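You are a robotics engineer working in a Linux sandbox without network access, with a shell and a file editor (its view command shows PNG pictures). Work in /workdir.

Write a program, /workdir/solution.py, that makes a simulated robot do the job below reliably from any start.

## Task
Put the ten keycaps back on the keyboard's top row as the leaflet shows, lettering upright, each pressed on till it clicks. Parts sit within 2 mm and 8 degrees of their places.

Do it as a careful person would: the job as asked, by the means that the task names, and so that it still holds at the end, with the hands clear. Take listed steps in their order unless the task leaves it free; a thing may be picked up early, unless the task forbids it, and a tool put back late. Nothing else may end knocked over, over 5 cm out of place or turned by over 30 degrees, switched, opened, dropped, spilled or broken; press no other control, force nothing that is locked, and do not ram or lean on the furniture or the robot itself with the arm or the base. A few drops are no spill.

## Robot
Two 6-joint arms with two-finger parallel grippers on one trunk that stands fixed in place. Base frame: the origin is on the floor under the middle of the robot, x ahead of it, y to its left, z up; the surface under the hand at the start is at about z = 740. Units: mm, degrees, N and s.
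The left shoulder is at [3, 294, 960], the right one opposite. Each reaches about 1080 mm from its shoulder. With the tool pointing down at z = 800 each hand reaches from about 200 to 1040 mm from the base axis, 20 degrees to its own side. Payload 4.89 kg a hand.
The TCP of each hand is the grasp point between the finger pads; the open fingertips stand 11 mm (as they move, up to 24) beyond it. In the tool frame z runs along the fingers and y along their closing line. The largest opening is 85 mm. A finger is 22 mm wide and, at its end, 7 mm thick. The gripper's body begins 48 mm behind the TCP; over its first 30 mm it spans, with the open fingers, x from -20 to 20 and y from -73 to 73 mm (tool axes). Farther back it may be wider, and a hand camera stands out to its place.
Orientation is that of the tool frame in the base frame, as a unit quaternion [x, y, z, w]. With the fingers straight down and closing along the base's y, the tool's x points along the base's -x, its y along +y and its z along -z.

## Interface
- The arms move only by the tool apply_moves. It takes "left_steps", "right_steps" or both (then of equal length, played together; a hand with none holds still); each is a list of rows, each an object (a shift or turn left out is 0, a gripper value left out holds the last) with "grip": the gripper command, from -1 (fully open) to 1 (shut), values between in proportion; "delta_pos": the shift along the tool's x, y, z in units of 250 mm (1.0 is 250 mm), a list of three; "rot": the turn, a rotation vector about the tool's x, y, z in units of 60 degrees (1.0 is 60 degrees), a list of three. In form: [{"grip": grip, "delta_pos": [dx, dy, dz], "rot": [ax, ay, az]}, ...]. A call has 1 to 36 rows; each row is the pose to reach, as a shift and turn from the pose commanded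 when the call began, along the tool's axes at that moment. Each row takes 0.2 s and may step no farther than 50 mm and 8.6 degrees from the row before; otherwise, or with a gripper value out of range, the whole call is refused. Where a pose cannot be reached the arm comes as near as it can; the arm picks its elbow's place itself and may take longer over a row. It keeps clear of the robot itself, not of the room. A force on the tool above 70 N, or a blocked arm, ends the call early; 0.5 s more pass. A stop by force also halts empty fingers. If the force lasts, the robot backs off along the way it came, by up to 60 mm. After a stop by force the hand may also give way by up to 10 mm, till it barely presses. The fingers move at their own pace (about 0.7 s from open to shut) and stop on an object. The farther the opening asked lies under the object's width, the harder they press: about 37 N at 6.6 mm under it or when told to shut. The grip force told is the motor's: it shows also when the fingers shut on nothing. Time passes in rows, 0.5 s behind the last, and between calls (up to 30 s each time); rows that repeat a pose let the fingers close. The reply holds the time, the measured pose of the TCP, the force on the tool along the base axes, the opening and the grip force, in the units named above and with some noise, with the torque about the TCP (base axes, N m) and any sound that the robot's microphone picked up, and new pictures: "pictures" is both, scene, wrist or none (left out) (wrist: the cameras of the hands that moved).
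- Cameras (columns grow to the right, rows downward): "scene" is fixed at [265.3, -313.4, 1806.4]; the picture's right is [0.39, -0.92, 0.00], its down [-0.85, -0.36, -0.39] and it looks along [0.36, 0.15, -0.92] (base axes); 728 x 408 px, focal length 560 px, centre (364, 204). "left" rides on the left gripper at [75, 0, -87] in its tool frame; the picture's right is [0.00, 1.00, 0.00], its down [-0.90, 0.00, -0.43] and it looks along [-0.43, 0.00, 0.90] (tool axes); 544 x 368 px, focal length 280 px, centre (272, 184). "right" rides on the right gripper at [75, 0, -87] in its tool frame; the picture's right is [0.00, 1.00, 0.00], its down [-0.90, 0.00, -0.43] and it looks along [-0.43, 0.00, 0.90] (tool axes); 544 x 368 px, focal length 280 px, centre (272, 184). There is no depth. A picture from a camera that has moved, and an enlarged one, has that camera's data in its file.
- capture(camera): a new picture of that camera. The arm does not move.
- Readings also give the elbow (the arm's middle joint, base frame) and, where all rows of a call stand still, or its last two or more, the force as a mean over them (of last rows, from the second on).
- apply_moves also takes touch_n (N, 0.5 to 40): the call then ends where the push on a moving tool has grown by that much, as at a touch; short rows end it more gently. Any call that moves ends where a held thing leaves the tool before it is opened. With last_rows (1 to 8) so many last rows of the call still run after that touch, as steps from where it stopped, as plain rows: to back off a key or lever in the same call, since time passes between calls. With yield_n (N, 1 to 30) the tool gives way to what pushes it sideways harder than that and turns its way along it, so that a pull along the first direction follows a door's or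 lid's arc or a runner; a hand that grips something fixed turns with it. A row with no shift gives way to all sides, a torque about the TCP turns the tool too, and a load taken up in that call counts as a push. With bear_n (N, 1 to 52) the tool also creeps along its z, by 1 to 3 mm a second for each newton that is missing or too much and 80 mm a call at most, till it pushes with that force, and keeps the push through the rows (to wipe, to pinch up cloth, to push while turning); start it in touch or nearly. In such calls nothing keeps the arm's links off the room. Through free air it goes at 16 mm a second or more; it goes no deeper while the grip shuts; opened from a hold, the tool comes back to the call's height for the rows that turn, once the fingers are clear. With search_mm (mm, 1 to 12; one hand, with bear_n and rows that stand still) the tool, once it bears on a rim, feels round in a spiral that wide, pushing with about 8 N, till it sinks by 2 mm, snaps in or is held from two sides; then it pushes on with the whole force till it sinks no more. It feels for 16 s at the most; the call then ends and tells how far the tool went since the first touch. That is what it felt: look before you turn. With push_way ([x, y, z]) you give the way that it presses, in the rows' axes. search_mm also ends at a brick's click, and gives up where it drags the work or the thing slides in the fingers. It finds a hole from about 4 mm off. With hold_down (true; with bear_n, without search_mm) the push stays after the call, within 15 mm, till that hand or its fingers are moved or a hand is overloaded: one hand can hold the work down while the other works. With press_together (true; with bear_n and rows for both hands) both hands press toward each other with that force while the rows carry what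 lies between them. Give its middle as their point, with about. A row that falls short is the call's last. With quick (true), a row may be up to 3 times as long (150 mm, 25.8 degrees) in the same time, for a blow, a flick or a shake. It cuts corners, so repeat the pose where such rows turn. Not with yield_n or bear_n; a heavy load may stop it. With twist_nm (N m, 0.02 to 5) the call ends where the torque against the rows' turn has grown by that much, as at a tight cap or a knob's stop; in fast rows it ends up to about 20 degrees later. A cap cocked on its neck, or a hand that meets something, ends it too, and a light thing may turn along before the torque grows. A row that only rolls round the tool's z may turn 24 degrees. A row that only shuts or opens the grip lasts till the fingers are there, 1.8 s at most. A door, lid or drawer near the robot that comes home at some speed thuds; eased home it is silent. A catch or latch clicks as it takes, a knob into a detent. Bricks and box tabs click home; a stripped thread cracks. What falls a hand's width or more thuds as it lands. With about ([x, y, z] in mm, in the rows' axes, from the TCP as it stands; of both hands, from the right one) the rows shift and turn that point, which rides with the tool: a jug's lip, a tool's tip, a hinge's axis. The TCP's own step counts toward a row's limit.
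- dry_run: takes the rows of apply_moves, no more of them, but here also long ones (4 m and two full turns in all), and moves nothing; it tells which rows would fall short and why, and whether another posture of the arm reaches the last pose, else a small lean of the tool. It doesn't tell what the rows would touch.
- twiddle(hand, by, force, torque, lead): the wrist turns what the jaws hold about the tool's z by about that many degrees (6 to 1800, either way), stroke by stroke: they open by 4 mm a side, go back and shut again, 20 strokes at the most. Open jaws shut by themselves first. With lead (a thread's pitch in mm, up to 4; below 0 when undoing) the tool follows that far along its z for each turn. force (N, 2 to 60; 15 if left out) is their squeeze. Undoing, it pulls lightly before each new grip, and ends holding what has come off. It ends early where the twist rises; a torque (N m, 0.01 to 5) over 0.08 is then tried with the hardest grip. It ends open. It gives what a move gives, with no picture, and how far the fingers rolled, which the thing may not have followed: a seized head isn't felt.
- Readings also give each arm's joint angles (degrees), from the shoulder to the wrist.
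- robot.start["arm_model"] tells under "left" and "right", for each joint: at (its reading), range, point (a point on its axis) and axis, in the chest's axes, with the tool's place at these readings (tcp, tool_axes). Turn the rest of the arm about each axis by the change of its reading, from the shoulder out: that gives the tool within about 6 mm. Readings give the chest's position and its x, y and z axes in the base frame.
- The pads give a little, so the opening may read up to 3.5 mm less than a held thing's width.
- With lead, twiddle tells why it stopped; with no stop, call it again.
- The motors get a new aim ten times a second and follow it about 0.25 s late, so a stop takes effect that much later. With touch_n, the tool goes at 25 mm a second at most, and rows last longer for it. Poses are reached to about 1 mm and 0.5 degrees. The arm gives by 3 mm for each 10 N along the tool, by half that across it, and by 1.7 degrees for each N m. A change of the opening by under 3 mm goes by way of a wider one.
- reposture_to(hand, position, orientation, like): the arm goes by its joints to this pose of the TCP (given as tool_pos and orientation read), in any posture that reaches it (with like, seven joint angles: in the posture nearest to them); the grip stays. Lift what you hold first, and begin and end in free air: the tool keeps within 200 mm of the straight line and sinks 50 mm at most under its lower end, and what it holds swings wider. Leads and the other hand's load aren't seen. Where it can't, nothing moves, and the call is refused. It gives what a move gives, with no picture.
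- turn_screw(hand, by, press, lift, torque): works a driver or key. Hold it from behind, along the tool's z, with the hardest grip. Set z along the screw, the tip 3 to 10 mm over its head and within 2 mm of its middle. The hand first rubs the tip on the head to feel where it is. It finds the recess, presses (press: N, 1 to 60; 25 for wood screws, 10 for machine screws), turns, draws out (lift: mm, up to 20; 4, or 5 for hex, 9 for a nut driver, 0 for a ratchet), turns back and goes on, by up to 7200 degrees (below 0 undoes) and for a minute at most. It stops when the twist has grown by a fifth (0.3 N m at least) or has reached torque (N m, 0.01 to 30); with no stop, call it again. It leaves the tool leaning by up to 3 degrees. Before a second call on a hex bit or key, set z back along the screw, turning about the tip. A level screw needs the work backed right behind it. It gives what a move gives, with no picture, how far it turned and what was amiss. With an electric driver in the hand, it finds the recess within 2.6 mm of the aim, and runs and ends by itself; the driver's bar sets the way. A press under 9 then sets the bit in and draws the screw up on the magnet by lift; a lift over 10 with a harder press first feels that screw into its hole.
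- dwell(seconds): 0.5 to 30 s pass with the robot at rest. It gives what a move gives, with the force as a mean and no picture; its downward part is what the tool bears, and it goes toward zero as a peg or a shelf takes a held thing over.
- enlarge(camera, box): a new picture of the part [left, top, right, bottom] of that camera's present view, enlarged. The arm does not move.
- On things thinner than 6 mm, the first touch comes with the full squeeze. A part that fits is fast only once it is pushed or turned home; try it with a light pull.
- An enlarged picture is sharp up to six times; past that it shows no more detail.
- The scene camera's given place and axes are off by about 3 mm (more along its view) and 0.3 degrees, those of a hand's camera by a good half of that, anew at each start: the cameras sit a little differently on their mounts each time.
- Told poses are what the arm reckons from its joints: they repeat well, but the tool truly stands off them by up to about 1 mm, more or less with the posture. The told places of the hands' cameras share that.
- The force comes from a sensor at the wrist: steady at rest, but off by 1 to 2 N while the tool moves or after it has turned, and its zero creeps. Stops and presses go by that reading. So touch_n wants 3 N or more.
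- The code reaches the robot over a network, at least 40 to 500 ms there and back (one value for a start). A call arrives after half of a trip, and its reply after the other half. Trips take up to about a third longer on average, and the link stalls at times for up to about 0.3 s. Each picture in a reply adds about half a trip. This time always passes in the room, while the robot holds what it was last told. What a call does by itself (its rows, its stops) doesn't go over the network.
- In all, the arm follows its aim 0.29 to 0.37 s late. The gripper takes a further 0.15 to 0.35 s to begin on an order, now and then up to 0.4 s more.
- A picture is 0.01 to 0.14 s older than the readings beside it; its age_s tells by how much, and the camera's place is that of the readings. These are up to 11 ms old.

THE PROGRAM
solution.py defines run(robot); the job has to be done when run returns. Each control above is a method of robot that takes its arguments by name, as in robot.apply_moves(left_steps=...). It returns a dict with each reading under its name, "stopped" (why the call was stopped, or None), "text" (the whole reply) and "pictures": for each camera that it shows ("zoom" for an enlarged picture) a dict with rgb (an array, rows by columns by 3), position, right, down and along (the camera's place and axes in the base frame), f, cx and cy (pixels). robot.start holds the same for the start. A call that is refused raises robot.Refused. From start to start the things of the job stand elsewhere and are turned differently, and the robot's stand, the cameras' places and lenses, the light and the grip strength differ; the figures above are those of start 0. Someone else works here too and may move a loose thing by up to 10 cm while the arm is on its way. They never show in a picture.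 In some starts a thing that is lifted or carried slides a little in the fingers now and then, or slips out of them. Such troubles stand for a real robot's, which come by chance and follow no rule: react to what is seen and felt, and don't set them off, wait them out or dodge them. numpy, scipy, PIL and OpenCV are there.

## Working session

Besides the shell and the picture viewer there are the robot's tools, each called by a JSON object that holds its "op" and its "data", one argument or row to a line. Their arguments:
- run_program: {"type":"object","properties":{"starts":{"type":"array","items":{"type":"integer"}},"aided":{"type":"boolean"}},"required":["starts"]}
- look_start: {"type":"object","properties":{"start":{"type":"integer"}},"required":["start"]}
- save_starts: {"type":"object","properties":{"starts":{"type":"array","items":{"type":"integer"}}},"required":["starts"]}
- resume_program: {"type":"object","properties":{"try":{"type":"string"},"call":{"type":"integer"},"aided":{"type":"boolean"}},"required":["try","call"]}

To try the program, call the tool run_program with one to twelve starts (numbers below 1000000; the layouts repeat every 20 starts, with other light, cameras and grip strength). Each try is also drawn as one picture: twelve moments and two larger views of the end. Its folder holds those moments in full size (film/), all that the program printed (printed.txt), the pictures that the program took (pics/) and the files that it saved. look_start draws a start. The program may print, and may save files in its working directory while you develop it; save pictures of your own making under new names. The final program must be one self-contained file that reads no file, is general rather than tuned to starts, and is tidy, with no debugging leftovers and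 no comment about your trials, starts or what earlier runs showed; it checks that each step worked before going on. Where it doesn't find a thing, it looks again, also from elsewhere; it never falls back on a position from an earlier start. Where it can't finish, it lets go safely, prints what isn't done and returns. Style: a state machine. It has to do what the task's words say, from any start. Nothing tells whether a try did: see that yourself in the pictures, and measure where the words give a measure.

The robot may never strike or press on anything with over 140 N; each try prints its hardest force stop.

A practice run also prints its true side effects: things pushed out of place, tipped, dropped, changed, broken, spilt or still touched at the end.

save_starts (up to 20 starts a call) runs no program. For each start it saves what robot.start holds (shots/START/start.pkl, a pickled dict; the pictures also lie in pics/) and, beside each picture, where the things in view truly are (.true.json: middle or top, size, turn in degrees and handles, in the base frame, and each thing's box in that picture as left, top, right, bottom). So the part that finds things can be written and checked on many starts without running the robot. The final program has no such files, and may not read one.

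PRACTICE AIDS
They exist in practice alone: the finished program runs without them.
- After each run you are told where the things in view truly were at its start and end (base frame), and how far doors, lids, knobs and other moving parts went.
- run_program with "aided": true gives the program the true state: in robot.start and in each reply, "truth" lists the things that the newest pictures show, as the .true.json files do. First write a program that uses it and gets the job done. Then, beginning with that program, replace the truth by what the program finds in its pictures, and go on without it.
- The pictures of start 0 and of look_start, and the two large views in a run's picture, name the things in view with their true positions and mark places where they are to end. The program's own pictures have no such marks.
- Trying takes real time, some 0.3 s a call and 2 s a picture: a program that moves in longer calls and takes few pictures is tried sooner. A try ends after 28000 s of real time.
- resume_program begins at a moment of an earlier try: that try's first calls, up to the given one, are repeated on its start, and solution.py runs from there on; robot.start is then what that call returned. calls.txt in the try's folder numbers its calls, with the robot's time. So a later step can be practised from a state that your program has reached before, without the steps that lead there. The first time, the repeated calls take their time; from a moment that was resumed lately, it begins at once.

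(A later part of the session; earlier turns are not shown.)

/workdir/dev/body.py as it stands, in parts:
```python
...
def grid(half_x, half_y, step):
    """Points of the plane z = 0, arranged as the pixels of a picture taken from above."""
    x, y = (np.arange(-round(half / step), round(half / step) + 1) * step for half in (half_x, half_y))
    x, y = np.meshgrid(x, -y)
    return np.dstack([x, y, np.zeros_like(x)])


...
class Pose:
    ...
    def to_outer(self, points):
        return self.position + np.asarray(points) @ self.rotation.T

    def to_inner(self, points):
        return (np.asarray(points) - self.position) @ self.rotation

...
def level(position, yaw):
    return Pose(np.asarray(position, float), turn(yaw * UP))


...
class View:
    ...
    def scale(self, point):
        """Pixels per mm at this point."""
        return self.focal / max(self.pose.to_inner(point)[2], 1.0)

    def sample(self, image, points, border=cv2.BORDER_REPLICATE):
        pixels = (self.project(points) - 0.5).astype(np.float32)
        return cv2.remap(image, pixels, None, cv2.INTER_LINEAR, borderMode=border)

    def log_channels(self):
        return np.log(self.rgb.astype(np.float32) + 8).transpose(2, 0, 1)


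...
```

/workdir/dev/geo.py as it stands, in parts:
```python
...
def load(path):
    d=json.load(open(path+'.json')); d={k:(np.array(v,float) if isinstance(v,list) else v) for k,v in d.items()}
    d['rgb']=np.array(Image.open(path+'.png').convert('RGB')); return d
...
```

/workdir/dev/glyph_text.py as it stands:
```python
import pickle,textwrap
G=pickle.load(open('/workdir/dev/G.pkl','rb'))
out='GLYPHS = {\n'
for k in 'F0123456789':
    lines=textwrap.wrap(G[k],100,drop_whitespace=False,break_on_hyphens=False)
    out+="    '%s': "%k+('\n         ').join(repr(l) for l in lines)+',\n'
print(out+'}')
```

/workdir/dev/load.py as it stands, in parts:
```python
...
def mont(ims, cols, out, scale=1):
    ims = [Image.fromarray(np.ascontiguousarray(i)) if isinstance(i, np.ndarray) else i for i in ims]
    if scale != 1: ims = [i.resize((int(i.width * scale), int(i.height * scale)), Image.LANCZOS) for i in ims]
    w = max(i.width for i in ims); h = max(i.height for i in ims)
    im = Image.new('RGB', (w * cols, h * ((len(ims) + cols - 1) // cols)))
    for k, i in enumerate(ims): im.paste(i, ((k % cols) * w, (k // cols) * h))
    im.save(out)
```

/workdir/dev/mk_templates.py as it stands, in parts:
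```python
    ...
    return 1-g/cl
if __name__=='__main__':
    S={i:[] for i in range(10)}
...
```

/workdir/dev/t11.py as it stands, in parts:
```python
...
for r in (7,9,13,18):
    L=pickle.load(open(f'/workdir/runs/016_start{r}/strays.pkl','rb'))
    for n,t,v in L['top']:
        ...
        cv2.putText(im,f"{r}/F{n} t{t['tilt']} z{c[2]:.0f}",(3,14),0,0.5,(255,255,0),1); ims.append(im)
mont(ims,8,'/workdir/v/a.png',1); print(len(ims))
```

{"op": "run_program", "data": {
  "starts": [2,3,9,13,18],
  "aided": true
}}

```text
start 2: the program ran to its end; ended at 566 s after 218 calls; force stops 0; side effects: none; picture: runs/017_start2/film.png
truly, at the start (base frame, mm): function one keycap middle [482.0, -35.0, 745.0], turned 171.0 degrees; function two keycap middle [778.0, -436.0, 745.0], turned 84.0 degrees; function three keycap middle [538.0, -379.0, 749.0], turned 55.0 degrees; function four keycap middle [738.0, -203.0, 745.0], turned 99.0 degrees; function five keycap middle [835.0, -356.0, 745.0], turned 67.0 degrees; function six keycap middle [409.0, -40.0, 745.0], turned -177.0 degrees; function seven keycap middle [737.0, -40.0, 745.0], turned -62.0 degrees; function eight keycap middle [730.0, -328.0, 745.0], turned -53.0 degrees; function nine keycap middle [745.0, -103.0, 745.0], turned 34.0 degrees; function ten keycap middle [849.0, 192.0, 745.0], turned 157.0 degrees; black keycap tray middle [615.0, 157.0, 744.0], turned -90.0 degrees; grey keycap tray middle [584.0, -393.0, 744.0], turned -99.0 degrees; metal keyboard middle [630.0, -115.0, 755.0], turned -90.0 degrees; leaflet middle [886.0, -95.0, 873.0], turned -91.0 degrees
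truly, at the end (base frame, mm): function one keycap middle [470.0, -201.0, 745.0], turned 171.0 degrees; function two keycap middle [778.0, -436.0, 745.0], turned 84.0 degrees; function three keycap middle [538.0, -379.0, 749.0], turned 55.0 degrees; function four keycap middle [738.0, -203.0, 745.0], turned 99.0 degrees; function five keycap middle [835.0, -356.0, 745.0], turned 67.0 degrees; function six keycap middle [409.0, -66.0, 745.0], turned -178.0 degrees; function seven keycap middle [737.0, -40.0, 745.0], turned -62.0 degrees; function eight keycap middle [730.0, -328.0, 745.0], turned -53.0 degrees; function nine keycap middle [745.0, -103.0, 745.0], turned 34.0 degrees; function ten keycap middle [849.0, 192.0, 745.0], turned 157.0 degrees; metal keyboard middle [630.0, -115.0, 755.0], turned -90.0 degrees; black keycap tray middle [615.0, 157.0, 744.0], turned -90.0 degrees; grey keycap tray middle [584.0, -393.0, 744.0], turned -99.0 degrees
carried 10.5 31.7 17.3
DEV    left 48.8 [409.  -39.6 784.6] [0.0, 0.1, 0.0] 13.7 stopped in row 13 (left hand): the held thing left the tool; the commanded pose is now the measured one None
SLIP 14.0 13.1 13.7 stopped in row 13 (left hand): the held thing left the tool; [409. -40. 785.] ([411.0, -65.0, 745.0], 0, 25)
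carried 10.5 31.7 16.8
carried 14.0 12.2 17.3
carried 10.5 31.8 17.3
carried 14.0 12.6 17.3
DEV    left 151.0 [ 472.8 -203.   784.2] [0.2, 0.2, -0.5] 10.3 stopped in row 21 (left hand): the held thing left the tool; the commanded pose is now the measured one None
SLIP 10.5 31.5 10.3 stopped in row 21 (left hand): the held thing left the tool; [ 473. -203.  784.] ([471.0, -202.0, 745.0], 0, 2)
carried 14.0 12.4 17.3
carried 10.5 31.6 17.3
carried 14.0 12.5 17.3
carried 10.5 31.9 17.3
carried 14.0 12.8 17.3
carried 10.5 32.2 17.3
carried 14.0 13.0 17.3
carried 10.5 31.5 17.3
carried 14.0 12.5 17.3
carried 10.5 32.2 17.3
carried 14.0 11.5 17.3
carried 10.5 32.3 17.3
carried 14.0 12.5 17.3
carried 10.5 32.4 17.3
carried 14.0 12.4 17.3
carried 10.5 31.6 17.3
carried 14.0 12.3 17.3
SLIP 10.5 32.0 16.8 the arm fell short [ 471. -202.  769.] ([470.0, -201.0, 745.0], 0, 2)
carried 14.0 12.3 17.3

start 3: the program crashed; ended at 460 s after 214 calls; force stops 0; side effects: kb f8 is still touched; picture: runs/017_start3/film.png
truly, at the start (base frame, mm): function one keycap middle [524.0, 296.0, 749.0], turned 109.0 degrees; function two keycap middle [516.0, 102.0, 745.0], turned 78.0 degrees; function three keycap middle [758.0, -328.0, 745.0], turned 178.0 degrees; function four keycap middle [482.0, -317.0, 745.0], turned -37.0 degrees; function five keycap middle [781.0, -275.0, 745.0], turned 18.0 degrees; function six keycap middle [688.0, 118.0, 745.0], turned 87.0 degrees; function seven keycap middle [452.0, 204.0, 749.0], turned 27.0 degrees; function eight keycap middle [523.0, -140.0, 745.0], turned -64.0 degrees; function nine keycap middle [419.0, -114.0, 745.0], turned -165.0 degrees; function ten keycap middle [504.0, -18.0, 745.0], turned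 120.0 degrees; black keycap tray middle [533.0, 239.0, 744.0], turned -109.0 degrees; grey keycap tray middle [615.0, -337.0, 744.0], turned -90.0 degrees; metal keyboard middle [630.0, -65.0, 755.0], turned -90.0 degrees; leaflet middle [891.0, 18.0, 873.0], turned -95.0 degrees
truly, at the end (base frame, mm): function one keycap middle [524.0, 296.0, 749.0], turned 109.0 degrees; function two keycap middle [506.0, 53.0, 745.0], turned 103.0 degrees; function three keycap middle [758.0, -328.0, 745.0], turned 178.0 degrees; function four keycap middle [482.0, -317.0, 745.0], turned -37.0 degrees; function five keycap middle [781.0, -275.0, 745.0], turned 18.0 degrees; function six keycap middle [688.0, 118.0, 745.0], turned 87.0 degrees; function seven keycap middle [452.0, 204.0, 749.0], turned 27.0 degrees; function eight keycap middle [514.0, -60.0, 745.0], turned -64.0 degrees; function nine keycap middle [433.0, -110.0, 745.0], turned -144.0 degrees; function ten keycap middle [504.0, -19.0, 745.0], turned 120.0 degrees; metal keyboard middle [630.0, -65.0, 755.0], turned -90.0 degrees; black keycap tray middle [533.0, 239.0, 744.0], turned -109.0 degrees; grey keycap tray middle [615.0, -337.0, 744.0], turned -90.0 degrees; leaflet middle [891.0, 18.0, 873.0], turned -95.0 degrees
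carried 10.5 20.2 17.3
carried 14.0 10.8 17.3
carried 10.5 20.6 17.3
carried 14.0 11.4 17.3
carried 10.5 21.1 17.3
carried 14.0 10.7 17.3
DEV    left 136.8 [ 419.7 -113.7  784.4] [-1.1, -0.2, 0.4] 9.1 stopped in row 9 (left hand): the held thing left the tool; the commanded pose is now the measured one None
SLIP 10.5 20.4 9.1 stopped in row 9 (left hand): the held thing left the tool;  [ 420. -114.  784.] ([433.0, -109.0, 745.0], 0, 14)
carried 14.0 11.5 17.3
carried 10.5 21.1 17.3
carried 14.0 11.6 17.3
carried 10.5 20.5 17.3
carried 14.0 9.0 17.3
DEV    left 240.3 [509.1  52.9 784.5] [-0.1, 0.3, 0.4] 9.1 stopped in row 8 (left hand): the held thing left the tool; the commanded pose is now the measured one None
SLIP 10.5 20.6 9.1 stopped in row 8 (left hand): the held thing left the tool;  [509.  53. 784.] ([509.0, 54.0, 745.0], 0, 1)
carried 14.0 11.6 17.3
carried 10.5 20.9 17.3
carried 14.0 8.1 16.8
carried 10.5 20.7 16.8
carried 14.0 11.0 17.3
carried 10.5 20.7 17.3
carried 14.0 9.3 17.3
carried 10.5 20.4 17.3
DEV    left 397.1 [490.1 -12.1 784.3] [-1.9, -1.2, 1.4] 13.7 stopped in row 14 (left hand): the held thing left the tool; the commanded pose is now the measured one None
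SLIP 14.0 11.2 13.7 stopped in row 14 (left hand): the held thing left the tool; [490. -12. 784.] ([507.0, -47.0, 745.0], 0, 39)
carried 10.5 20.7 17.3
carried 14.0 9.4 17.3
carried 10.5 20.5 17.3
Traceback (most recent call last):
  File "solution.py", line 974, in run
    job.travel(pose.at_height(WORK_Z)); hand.go(pose.shifted(14 * UP), pose, stride=15, within=1)
                                        ~~~~~~~^^^^^^^^^^^^^^^^^^^^^^^^^^^^^^^^^^^^^^^^^^^^^^^^^^
  File "solution.py", line 472, in go
    raise Interrupted('the arm fell short')
sol.Interrupted: the arm fell short

start 9: the program ran to its end; ended at 509 s after 208 calls; force stops 0; side effects: none; picture: runs/017_start9/film.png
truly, at the start (base frame, mm): function one keycap middle [591.0, 396.0, 745.0], turned 40.0 degrees; function two keycap middle [719.0, -8.0, 745.0], turned 35.0 degrees; function three keycap middle [418.0, -138.0, 745.0], turned 62.0 degrees; function four keycap middle [697.0, -259.0, 745.0], turned 55.0 degrees; function five keycap middle [408.0, -289.0, 745.0], turned 14.0 degrees; function six keycap middle [677.0, 102.0, 745.0], turned -148.0 degrees; function seven keycap middle [577.0, 305.0, 749.0], turned 9.0 degrees; function eight keycap middle [430.0, 42.0, 745.0], turned -41.0 degrees; function nine keycap middle [711.0, -63.0, 745.0], turned 124.0 degrees; function ten keycap middle [400.0, -13.0, 745.0], turned 16.0 degrees; black keycap tray middle [565.0, 257.0, 744.0], turned -90.0 degrees; grey keycap tray middle [565.0, -287.0, 744.0], turned -90.0 degrees; latte mug middle [890.0, -425.0, 807.0], turned -60.0 degrees; calculator middle [870.0, 405.0, 750.0], turned -78.0 degrees; leaflet middle [861.0, -56.0, 873.0], turned -92.0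 degrees; metal keyboard middle [580.0, -15.0, 755.0], turned -90.0 degrees
truly, at the end (base frame, mm): function one keycap middle [591.0, 396.0, 745.0], turned 40.0 degrees; function two keycap middle [719.0, -8.0, 745.0], turned 35.0 degrees; function three keycap middle [417.0, -137.0, 745.0], turned 62.0 degrees; function four keycap middle [697.0, -259.0, 745.0], turned 55.0 degrees; function five keycap middle [408.0, -289.0, 745.0], turned 14.0 degrees; function six keycap middle [677.0, 102.0, 745.0], turned -148.0 degrees; function seven keycap middle [577.0, 305.0, 749.0], turned 9.0 degrees; function nine keycap middle [711.0, -63.0, 745.0], turned 124.0 degrees; function ten keycap middle [402.0, -12.0, 745.0], turned 16.0 degrees; metal keyboard middle [580.0, -15.0, 755.0], turned -90.0 degrees; black keycap tray middle [565.0, 257.0, 744.0], turned -90.0 degrees; grey keycap tray middle [565.0, -287.0, 744.0], turned -90.0 degrees; leaflet middle [861.0, -56.0, 873.0], turned -92.0 degrees
carried 10.5 38.5 17.3
carried 14.0 15.7 17.3
carried 10.5 42.1 17.3
carried 14.0 16.0 17.3
carried 10.5 41.7 17.3
carried 14.0 16.2 17.3
carried 10.5 30.5 16.7
carried 14.0 15.8 17.3
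carried 10.5 38.2 17.3
carried 14.0 16.4 17.3
carried 10.5 41.4 17.3
carried 14.0 15.8 17.3
carried 10.5 38.2 17.3
carried 14.0 15.2 17.3
carried 10.5 41.3 17.3
carried 14.0 16.0 17.3
carried 10.5 41.7 17.3
carried 14.0 16.0 17.3
carried 10.5 42.1 17.3
carried 14.0 16.3 17.3
carried 10.5 41.8 17.3
carried 14.0 16.0 17.3
carried 10.5 42.2 17.3
carried 14.0 16.1 17.3
carried 10.5 41.5 17.3
carried 14.0 15.9 17.3

start 13: the program ran to its end; ended at 487 s after 228 calls; force stops 0; side effects: none; picture: runs/017_start13/film.png
truly, at the start (base frame, mm): function one keycap middle [427.0, 152.0, 745.0], turned -140.0 degrees; function two keycap middle [692.0, -19.0, 745.0], turned 108.0 degrees; function three keycap middle [697.0, -112.0, 745.0], turned -14.0 degrees; function four keycap middle [715.0, -152.0, 745.0], turned -137.0 degrees; function five keycap middle [419.0, -97.0, 745.0], turned -19.0 degrees; function six keycap middle [424.0, 21.0, 745.0], turned 40.0 degrees; function seven keycap middle [477.0, 166.0, 745.0], turned 1.0 degrees; function eight keycap middle [565.0, -455.0, 745.0], turned 159.0 degrees; function nine keycap middle [642.0, -219.0, 749.0], turned -5.0 degrees; function ten keycap middle [668.0, 349.0, 749.0], turned 94.0 degrees; black keycap tray middle [651.0, 293.0, 744.0], turned -94.0 degrees; grey keycap tray middle [580.0, -286.0, 744.0], turned -96.0 degrees; calculator middle [870.0, 405.0, 750.0], turned -78.0 degrees; metal keyboard middle [580.0, -15.0, 755.0], turned -90.0 degrees
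truly, at the end (base frame, mm): function one keycap middle [412.0, 3.0, 745.0], turned -153.0 degrees; function two keycap middle [692.0, -19.0, 745.0], turned 108.0 degrees; function three keycap middle [697.0, -112.0, 745.0], turned -14.0 degrees; function four keycap middle [715.0, -152.0, 745.0], turned -137.0 degrees; function five keycap middle [424.0, 70.0, 745.0], turned -4.0 degrees; function six keycap middle [425.0, -26.0, 745.0], turned 42.0 degrees; function seven keycap middle [476.0, 166.0, 745.0], turned 1.0 degrees; function eight keycap middle [565.0, -455.0, 745.0], turned 159.0 degrees; function nine keycap middle [642.0, -219.0, 749.0], turned -5.0 degrees; function ten keycap middle [668.0, 349.0, 749.0], turned 94.0 degrees; metal keyboard middle [580.0, -15.0, 755.0], turned -90.0 degrees; grey keycap tray middle [580.0, -286.0, 744.0], turned -96.0 degrees; black keycap tray middle [651.0, 293.0, 744.0], turned -94.0 degrees; leaflet middle [859.0, -37.0, 873.0], turned -95.0 degrees
DEV    left 17.4 [422.2 -16.5 783.9] [0.5, 2.2, 0.7] 10.5 stopped in row 15 (left hand): the held thing left the tool; the commanded pose is now the measured one None
SLIP 10.5 19.8 10.5 stopped in row 15 (left hand): the held thing left the tool; [422. -16. 784.] ([424.0, -13.0, 755.0], 8, 4)
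carried 14.0 0.1 13.6
carried 10.5 19.9 17.1
carried 14.0 10.8 17.1
carried 10.5 0.1 10.8
carried 14.0 10.1 17.1
DEV    left 127.0 [419.7  72.3 784.6] [0.4, -1.2, -0.1] 10.5 stopped in row 1 (left hand): the held thing left the tool; the commanded pose is now the measured one None
SLIP 10.5 20.2 10.5 stopped in row 1 (left hand): the held thing left the tool;  [420.  72. 785.] ([415.0, 100.0, 745.0], 0, 28)
carried 14.0 0.1 13.6
carried 10.5 20.6 17.1
carried 14.0 10.9 16.8
carried 10.5 0.1 10.5
carried 14.0 9.6 17.1
carried 10.5 20.1 16.8
carried 14.0 0.1 14.3
carried 10.5 19.9 17.1
carried 14.0 11.0 16.8
carried 10.5 0.1 10.5
carried 14.0 9.4 17.1
DEV    left 356.9 [418.   -2.5 783.9] [0.0, -1.4, 0.4] 10.5 stopped in row 11 (left hand): the held thing left the tool; the commanded pose is now the measured one None
SLIP 10.5 19.9 10.5 stopped in row 11 (left hand): the held thing left the tool; [418.  -2. 784.] ([425.0, 70.0, 745.0], 0, 73)
carried 14.0 0.1 13.6
carried 10.5 19.9 17.1
carried 14.0 10.0 17.1
carried 10.5 0.0 10.8
carried 14.0 10.4 17.1
carried 10.5 20.2 17.1
carried 14.0 0.1 13.6

start 18: the program ran to its end; ended at 491 s after 216 calls; force stops 0; side effects: none; picture: runs/017_start18/film.png
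truly, at the start (base frame, mm): function one keycap middle [448.0, 216.0, 745.0], turned 109.0 degrees; function two keycap middle [414.0, -154.0, 745.0], turned 93.0 degrees; function three keycap middle [528.0, -322.0, 749.0], turned 145.0 degrees; function four keycap middle [699.0, -179.0, 745.0], turned 43.0 degrees; function five keycap middle [761.0, -238.0, 745.0], turned -22.0 degrees; function six keycap middle [757.0, 319.0, 745.0], turned -1.0 degrees; function seven keycap middle [688.0, 45.0, 745.0], turned -171.0 degrees; function eight keycap middle [537.0, -493.0, 745.0], turned 138.0 degrees; function nine keycap middle [701.0, -45.0, 745.0], turned 151.0 degrees; function ten keycap middle [632.0, 179.0, 749.0], turned -17.0 degrees; grey keycap tray middle [565.0, -330.0, 744.0], turned -91.0 degrees; black keycap tray middle [578.0, 199.0, 744.0], turned -85.0 degrees; latte mug middle [890.0, -475.0, 807.0], turned -60.0 degrees; calculator middle [870.0, 355.0, 750.0], turned -78.0 degrees; leaflet middle [846.0, 20.0, 873.0], turned -93.0 degrees; metal keyboard middle [580.0, -65.0, 755.0], turned -90.0 degrees
truly, at the end (base frame, mm): function one keycap middle [448.0, 216.0, 745.0], turned 109.0 degrees; function two keycap middle [411.0, 78.0, 745.0], turned 79.0 degrees; function three keycap middle [528.0, -322.0, 749.0], turned 145.0 degrees; function four keycap middle [699.0, -179.0, 745.0], turned 43.0 degrees; function five keycap middle [761.0, -238.0, 745.0], turned -22.0 degrees; function six keycap middle [757.0, 319.0, 745.0], turned -1.0 degrees; function seven keycap middle [688.0, 45.0, 745.0], turned -171.0 degrees; function eight keycap middle [537.0, -493.0, 745.0], turned 138.0 degrees; function nine keycap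 middle [701.0, -45.0, 745.0], turned 151.0 degrees; function ten keycap middle [632.0, 179.0, 749.0], turned -17.0 degrees; metal keyboard middle [580.0, -65.0, 755.0], turned -90.0 degrees; black keycap tray middle [578.0, 199.0, 744.0], turned -85.0 degrees; grey keycap tray middle [565.0, -330.0, 744.0], turned -91.0 degrees; leaflet middle [846.0, 20.0, 873.0], turned -93.0 degrees
carried 10.5 15.3 16.8
carried 14.0 7.0 17.2
carried 10.5 15.3 16.8
carried 14.0 7.4 16.8
carried 10.5 15.8 17.2
carried 14.0 7.9 16.8
carried 10.5 15.6 17.2
carried 14.0 7.6 17.2
carried 10.5 15.8 16.8
carried 14.0 6.8 16.8
carried 10.5 15.2 17.2
DEV    left 230.6 [417.  -37.9 783.5] [-0.7, 0.0, 0.4] 13.6 stopped in row 12 (left hand): the held thing left the tool; the commanded pose is now the measured one None
SLIP 14.0 7.6 13.6 stopped in row 12 (left hand): the held thing left the tool; [417. -38. 784.] ([417.0, -111.0, 745.0], 0, 73)
carried 10.5 15.7 16.8
carried 14.0 7.4 17.2
carried 10.5 15.0 17.2
DEV    left 302.2 [418.5 -22.4 783.8] [-0.4, -0.1, 0.2] 13.6 stopped in row 21 (left hand): the held thing left the tool; the commanded pose is now the measured one None
SLIP 14.0 7.7 13.6 stopped in row 21 (left hand): the held thing left the tool; [418. -22. 784.] ([421.0, 11.0, 745.0], 0, 33)
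carried 10.5 0.1 10.8
carried 14.0 0.1 13.6
carried 10.5 0.0 10.8
carried 14.0 0.0 13.6
carried 10.5 0.2 10.8
carried 14.0 0.0 13.6
carried 10.5 0.1 10.4
carried 14.0 0.1 13.6
carried 10.5 0.1 10.4
carried 14.0 0.0 13.6
```

```bash
cd /workdir && cat > dev/t12.py <<'EOF'
from load import *
import time
def find_outline(view, around, reach=12.0):
    step=0.4
    red, green, blue = view.log_channels()
    paleness = cv2.GaussianBlur(blue + 2 * (green - red), (0, 0), 0.25 * view.scale(around))
    points = grid(reach + 12, reach + 12, step)
    best=(-9,)
    inner=slice(30,-30)
    for yaw in range(0,180,4):
        frame=level(around,yaw)
        patch=view.sample(paleness, frame.to_outer(points))
        gy,gx=[np.tanh((np.roll(patch,-2,a)-np.roll(patch,2,a))/0.25) for a in (0,1)]
        for length,width in [(17.5,10),(18,13),(18,15.5),(18,18),(18,20.5)]:
            a,b=int(round(length/2/step)),int(round(width/2/step))
            sx=cv2.blur(gx,(1,2*b-3)); sy=cv2.blur(gy,(2*a-3,1))
            edges=np.array([np.roll(sx,a,1),-np.roll(sx,-a,1),np.roll(sy,b,0),-np.roll(sy,-b,0)])[:,inner,inner]
            score=(edges.mean(0)+edges.min(0))/2
            r,c=np.unravel_index(score.argmax(),score.shape)
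            if score[r,c]>best[0]:
                p=frame.to_outer(points[inner,inner][r,c])
                best=(score[r,c],level(p,yaw),length,width)
    pose=best[1]
    ins=view.sample(paleness,pose.to_outer(grid(best[2]/2-1,best[3]/2-1,0.5)))
    out=view.sample(paleness,pose.to_outer(grid(22,22,0.5)))
    return best+(np.median(ins)-np.median(out),)
if __name__=='__main__':
    ims=[]; rng=np.random.default_rng(0)
    for r in (7,9,13,18):
        L=pickle.load(open(f'/workdir/runs/016_start{r}/strays.pkl','rb'))
        for n,t,v in L['top']:
            c=np.array(t['centre']); t0=time.time()
            s,pose,l,w,con=find_outline(v,c+np.r_[rng.uniform(-4,4,2),4],10)
            F=level(c+(0,0,4),-90)
            im=v.sample(v.rgb,F.to_outer(grid(24,24,0.2))).copy()
            q=F.to_inner(pose.to_outer([(a*l/2,b*w/2,0) for a,b in[(1,1),(1,-1),(-1,-1),(-1,1)]]))[:,:2]*(5,-5)+120
            cv2.polylines(im,[np.int32(q)],True,(255,0,255),1)
            cv2.putText(im,f"{s:.2f} c{con:.2f} e{np.linalg.norm((pose.position-c)[:2]):.1f} w{w}",(3,14),0,0.5,(255,255,0),1); ims.append(im)
    mont(ims,8,'/workdir/v/a.png',1); print(time.time()-t0)
EOF
cd dev && python3 t12.py
```

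```text
1.2733359336853027
```

View /workdir/v/a.png

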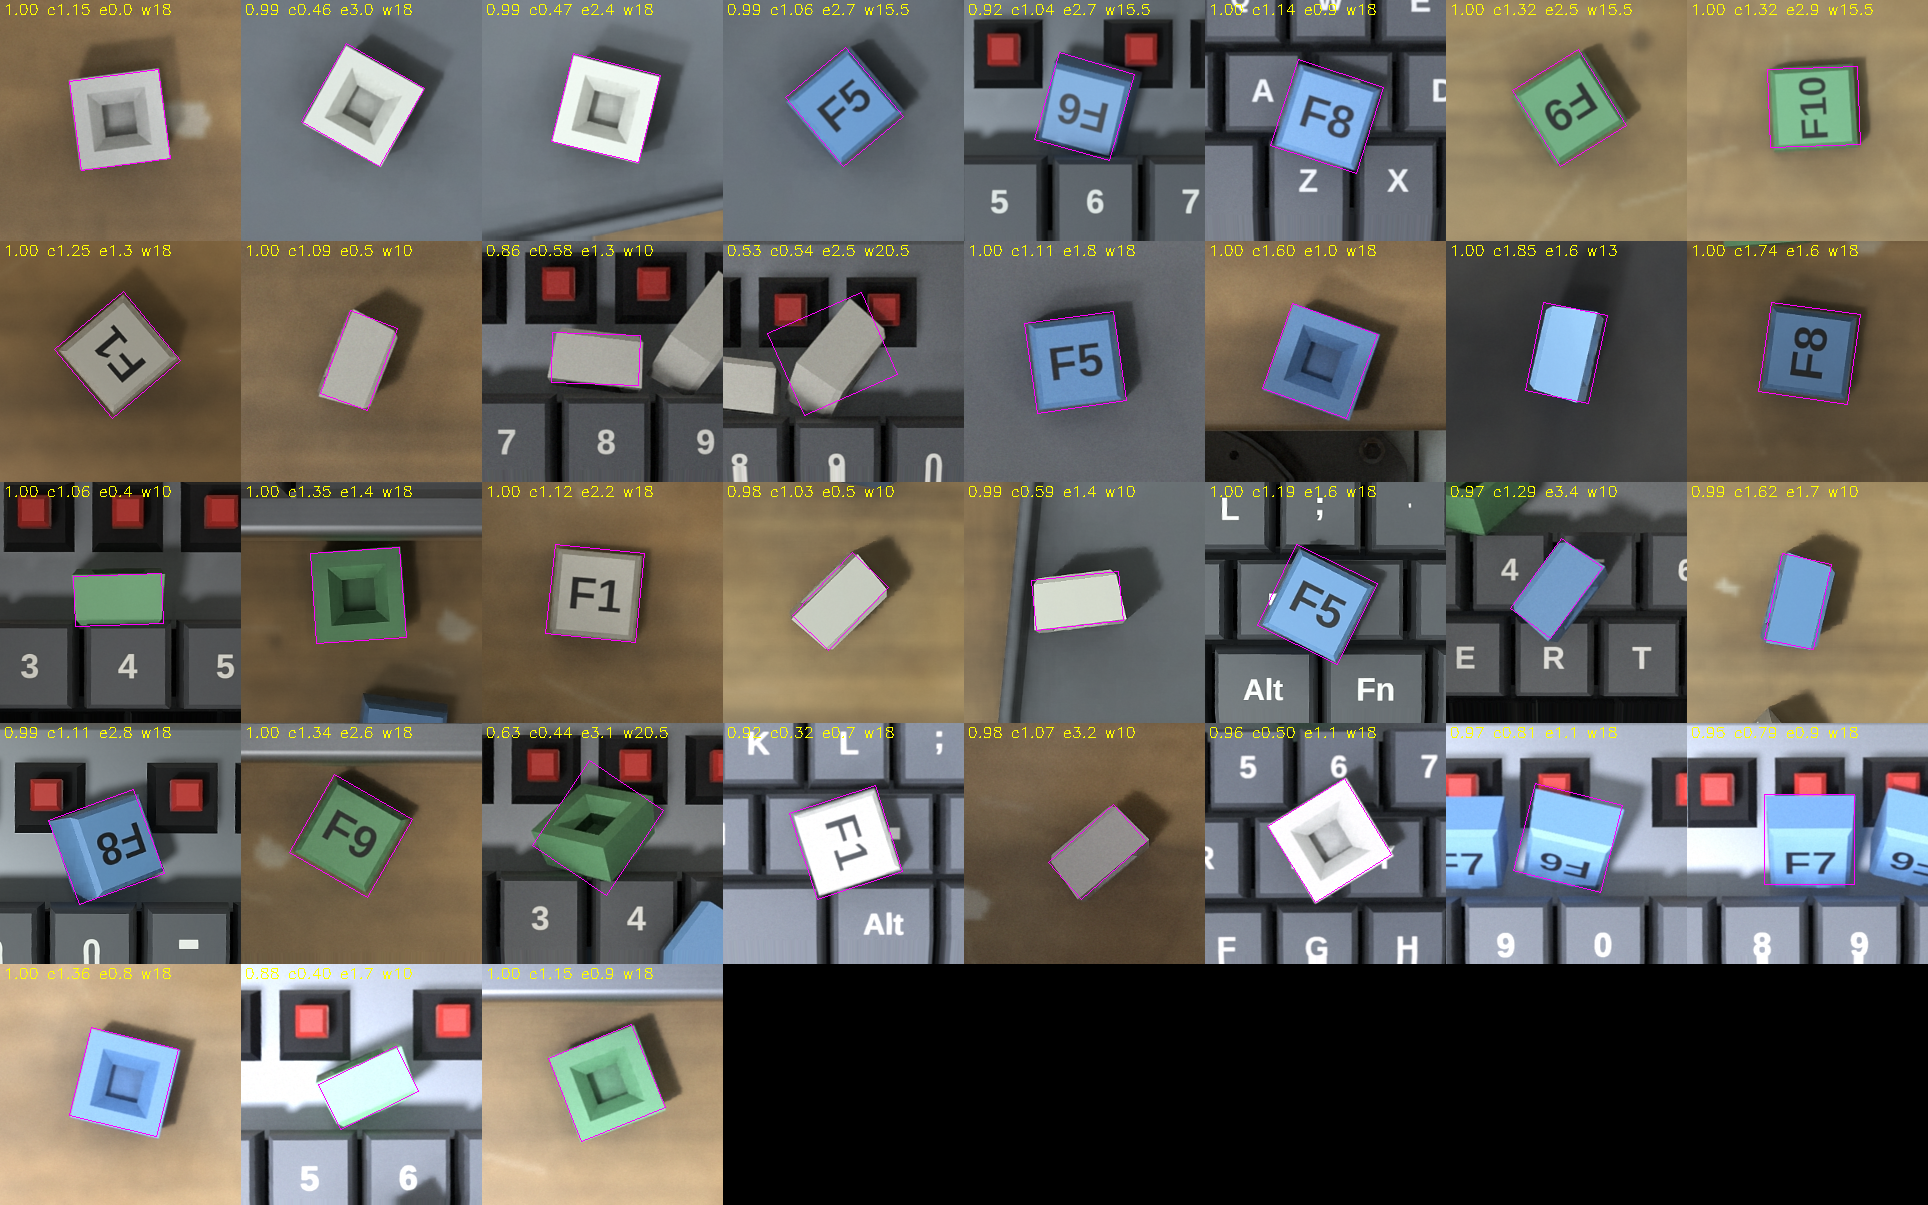

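```bash
cd /workdir && cat dev/head.py && cat dev/build.sh && cat dev/harness.py && wc -l dev/*.py
```

```text
"""Puts the keycaps F1 to F10 back on the top row of a keyboard.

The hand cameras find the row by its red switch stems and tell the caps apart by their lettering.
Each cap is gripped at its front and back, measured in the hand, lined up with a seated neighbour
and pressed on till it clicks. Lengths are in mm, angles in degrees, forces in N.
"""
from collections import Counter
from dataclasses import dataclass
from enum import Enum, auto

import cv2
import numpy as np
from scipy.ndimage import map_coordinates
from scipy.optimize import least_squares
from scipy.spatial.transform import Rotation

TABLE = 740.0
WORK_Z = TABLE + 80         # TCP height for close looks and for carrying
SURVEY_Z = TABLE + 270
UP = np.array([0.0, 0.0, 1.0])

# The row's frame lies on top of a seated F1, with x toward F12 and y toward the keyboard's back.
# The leaflet shows the caps in the order of their numbers, in groups of four.
PITCH = 19.05
SLOT = {n: PITCH * (n - 1 + (n - 1) // 4 / 2) for n in range(1, 13)}
WANTED = range(10, 0, -1)
FIXED = (11, 12)
SEATED_Z = TABLE + 30
STEM_Z = TABLE + 22.5
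KEYBOARD_MIDDLE = np.array([95.25, -52.4, 0.0])
KEYBOARD_HALF = np.array([152.0, 70.0])
CAP_WIDTH = 18.0
CAP_HEIGHT = 10.0

FINGERTIP = 24.2            # beyond the TCP, at the small openings used here
OPEN, READY, HOLD, SHUT = 85.0, 22.5, 10.5, 0.0
GRIP_DEPTH = 8.0
LEAST_GRIP_DEPTH = 3.0
FINGER_ROW = 215            # the fingers cover a hand camera's picture below this row
GOOD_MATCH = 0.96
ATTEMPTS = 10

# Outlines of the lettering in steps of 0.05 mm; a slash begins another ring.
#!/bin/bash
# usage: build.sh [experiment.py]
cd /workdir
( cat dev/head.py; python3 dev/glyph_text.py; cat dev/body.py dev/harness.py; [ -n "$1" ] && cat "$1" ) > solution.py
python3 -m py_compile solution.py && wc -l solution.py


# ======== DEV harness
import pickle, sys, types, io, os, builtins
np.set_printoptions(suppress=True, legacy='1.25')
_sol = types.ModuleType('sol'); sys.modules['sol'] = _sol
for _n, _c in list(globals().items()):
    if isinstance(_c, type) and _c.__module__ == __name__:
        _c.__module__ = 'sol'; setattr(_sol, _n, _c)


class Counting:
    def __init__(self, robot, calls=0):
        self._r, self.calls, self.Refused, self.start = robot, calls, robot.Refused, robot.start
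        self.last = robot.start

    def __getattr__(self, name):
        f = getattr(self._r, name)
        def call(**k):
            self.calls += 1
            self.last = f(**k)
            return self.last
        return call


_saved = {}
def dev_checkpoint(job, state):
    print('DEV', state.name, job.number, job.hand.side, 't', job.robot.last.get('time_s'), 'call', job.robot.calls)
    class P(pickle.Pickler):
        def persistent_id(self, o):
            if isinstance(o, Counting): return 'robot'
            if isinstance(o, np.ndarray) and o.nbytes > 200000:
                key = f'a{id(o)}'
                if key not in _saved:
                    _saved[key] = o
                    np.savez_compressed(f'ck_{key}.npz', a=o.astype(np.float32) if o.dtype == np.float64 else o)
                return key
    with open('checkpoints.pkl', 'ab') as f:
        b = io.BytesIO(); P(b).dump((job, state)); pickle.dump((job.robot.calls, state.name, b.getvalue()), f)


def dev_restore(robot, run_name, call, name=None):
    d = f'/workdir/runs/{run_name}/'
    f = open(d + 'checkpoints.pkl', 'rb'); found = None
    while True:
        try: c, n, b = pickle.load(f)
        except EOFError: break
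        if c == call and (name is None or n == name) and found is None: found = b
    counting = Counting(robot, call) if robot is not None else None
    class U(pickle.Unpickler):
        def persistent_load(self, k):
            return counting if k == 'robot' else np.load(d + f'ck_{k}.npz')['a']
    return U(io.BytesIO(found)).load()


def run(robot):
    Job(Counting(robot)).run()
   45 dev/base.py
  825 dev/body.py
   11 dev/data.py
   19 dev/geo.py
    7 dev/glyph_text.py
   57 dev/harness.py
   43 dev/head.py
   10 dev/lay.py
   25 dev/load.py
   29 dev/mk2.py
   20 dev/mk3.py
   35 dev/mk4.py
   26 dev/mk_templates.py
   19 dev/mkheld.py
    8 dev/mont.py
   20 dev/t1.py
   19 dev/t10.py
    9 dev/t11.py
   39 dev/t12.py
   18 dev/t2.py
   29 dev/t3.py
   25 dev/t4.py
   13 dev/t5.py
   21 dev/t6.py
    8 dev/t7.py
   21 dev/t8.py
   30 dev/t9.py
    8 dev/truth.py
  175 dev/vision.py
   15 dev/x1.py
   13 dev/x2.py
   62 dev/x3.py
   41 dev/x4.py
 1745 total
```

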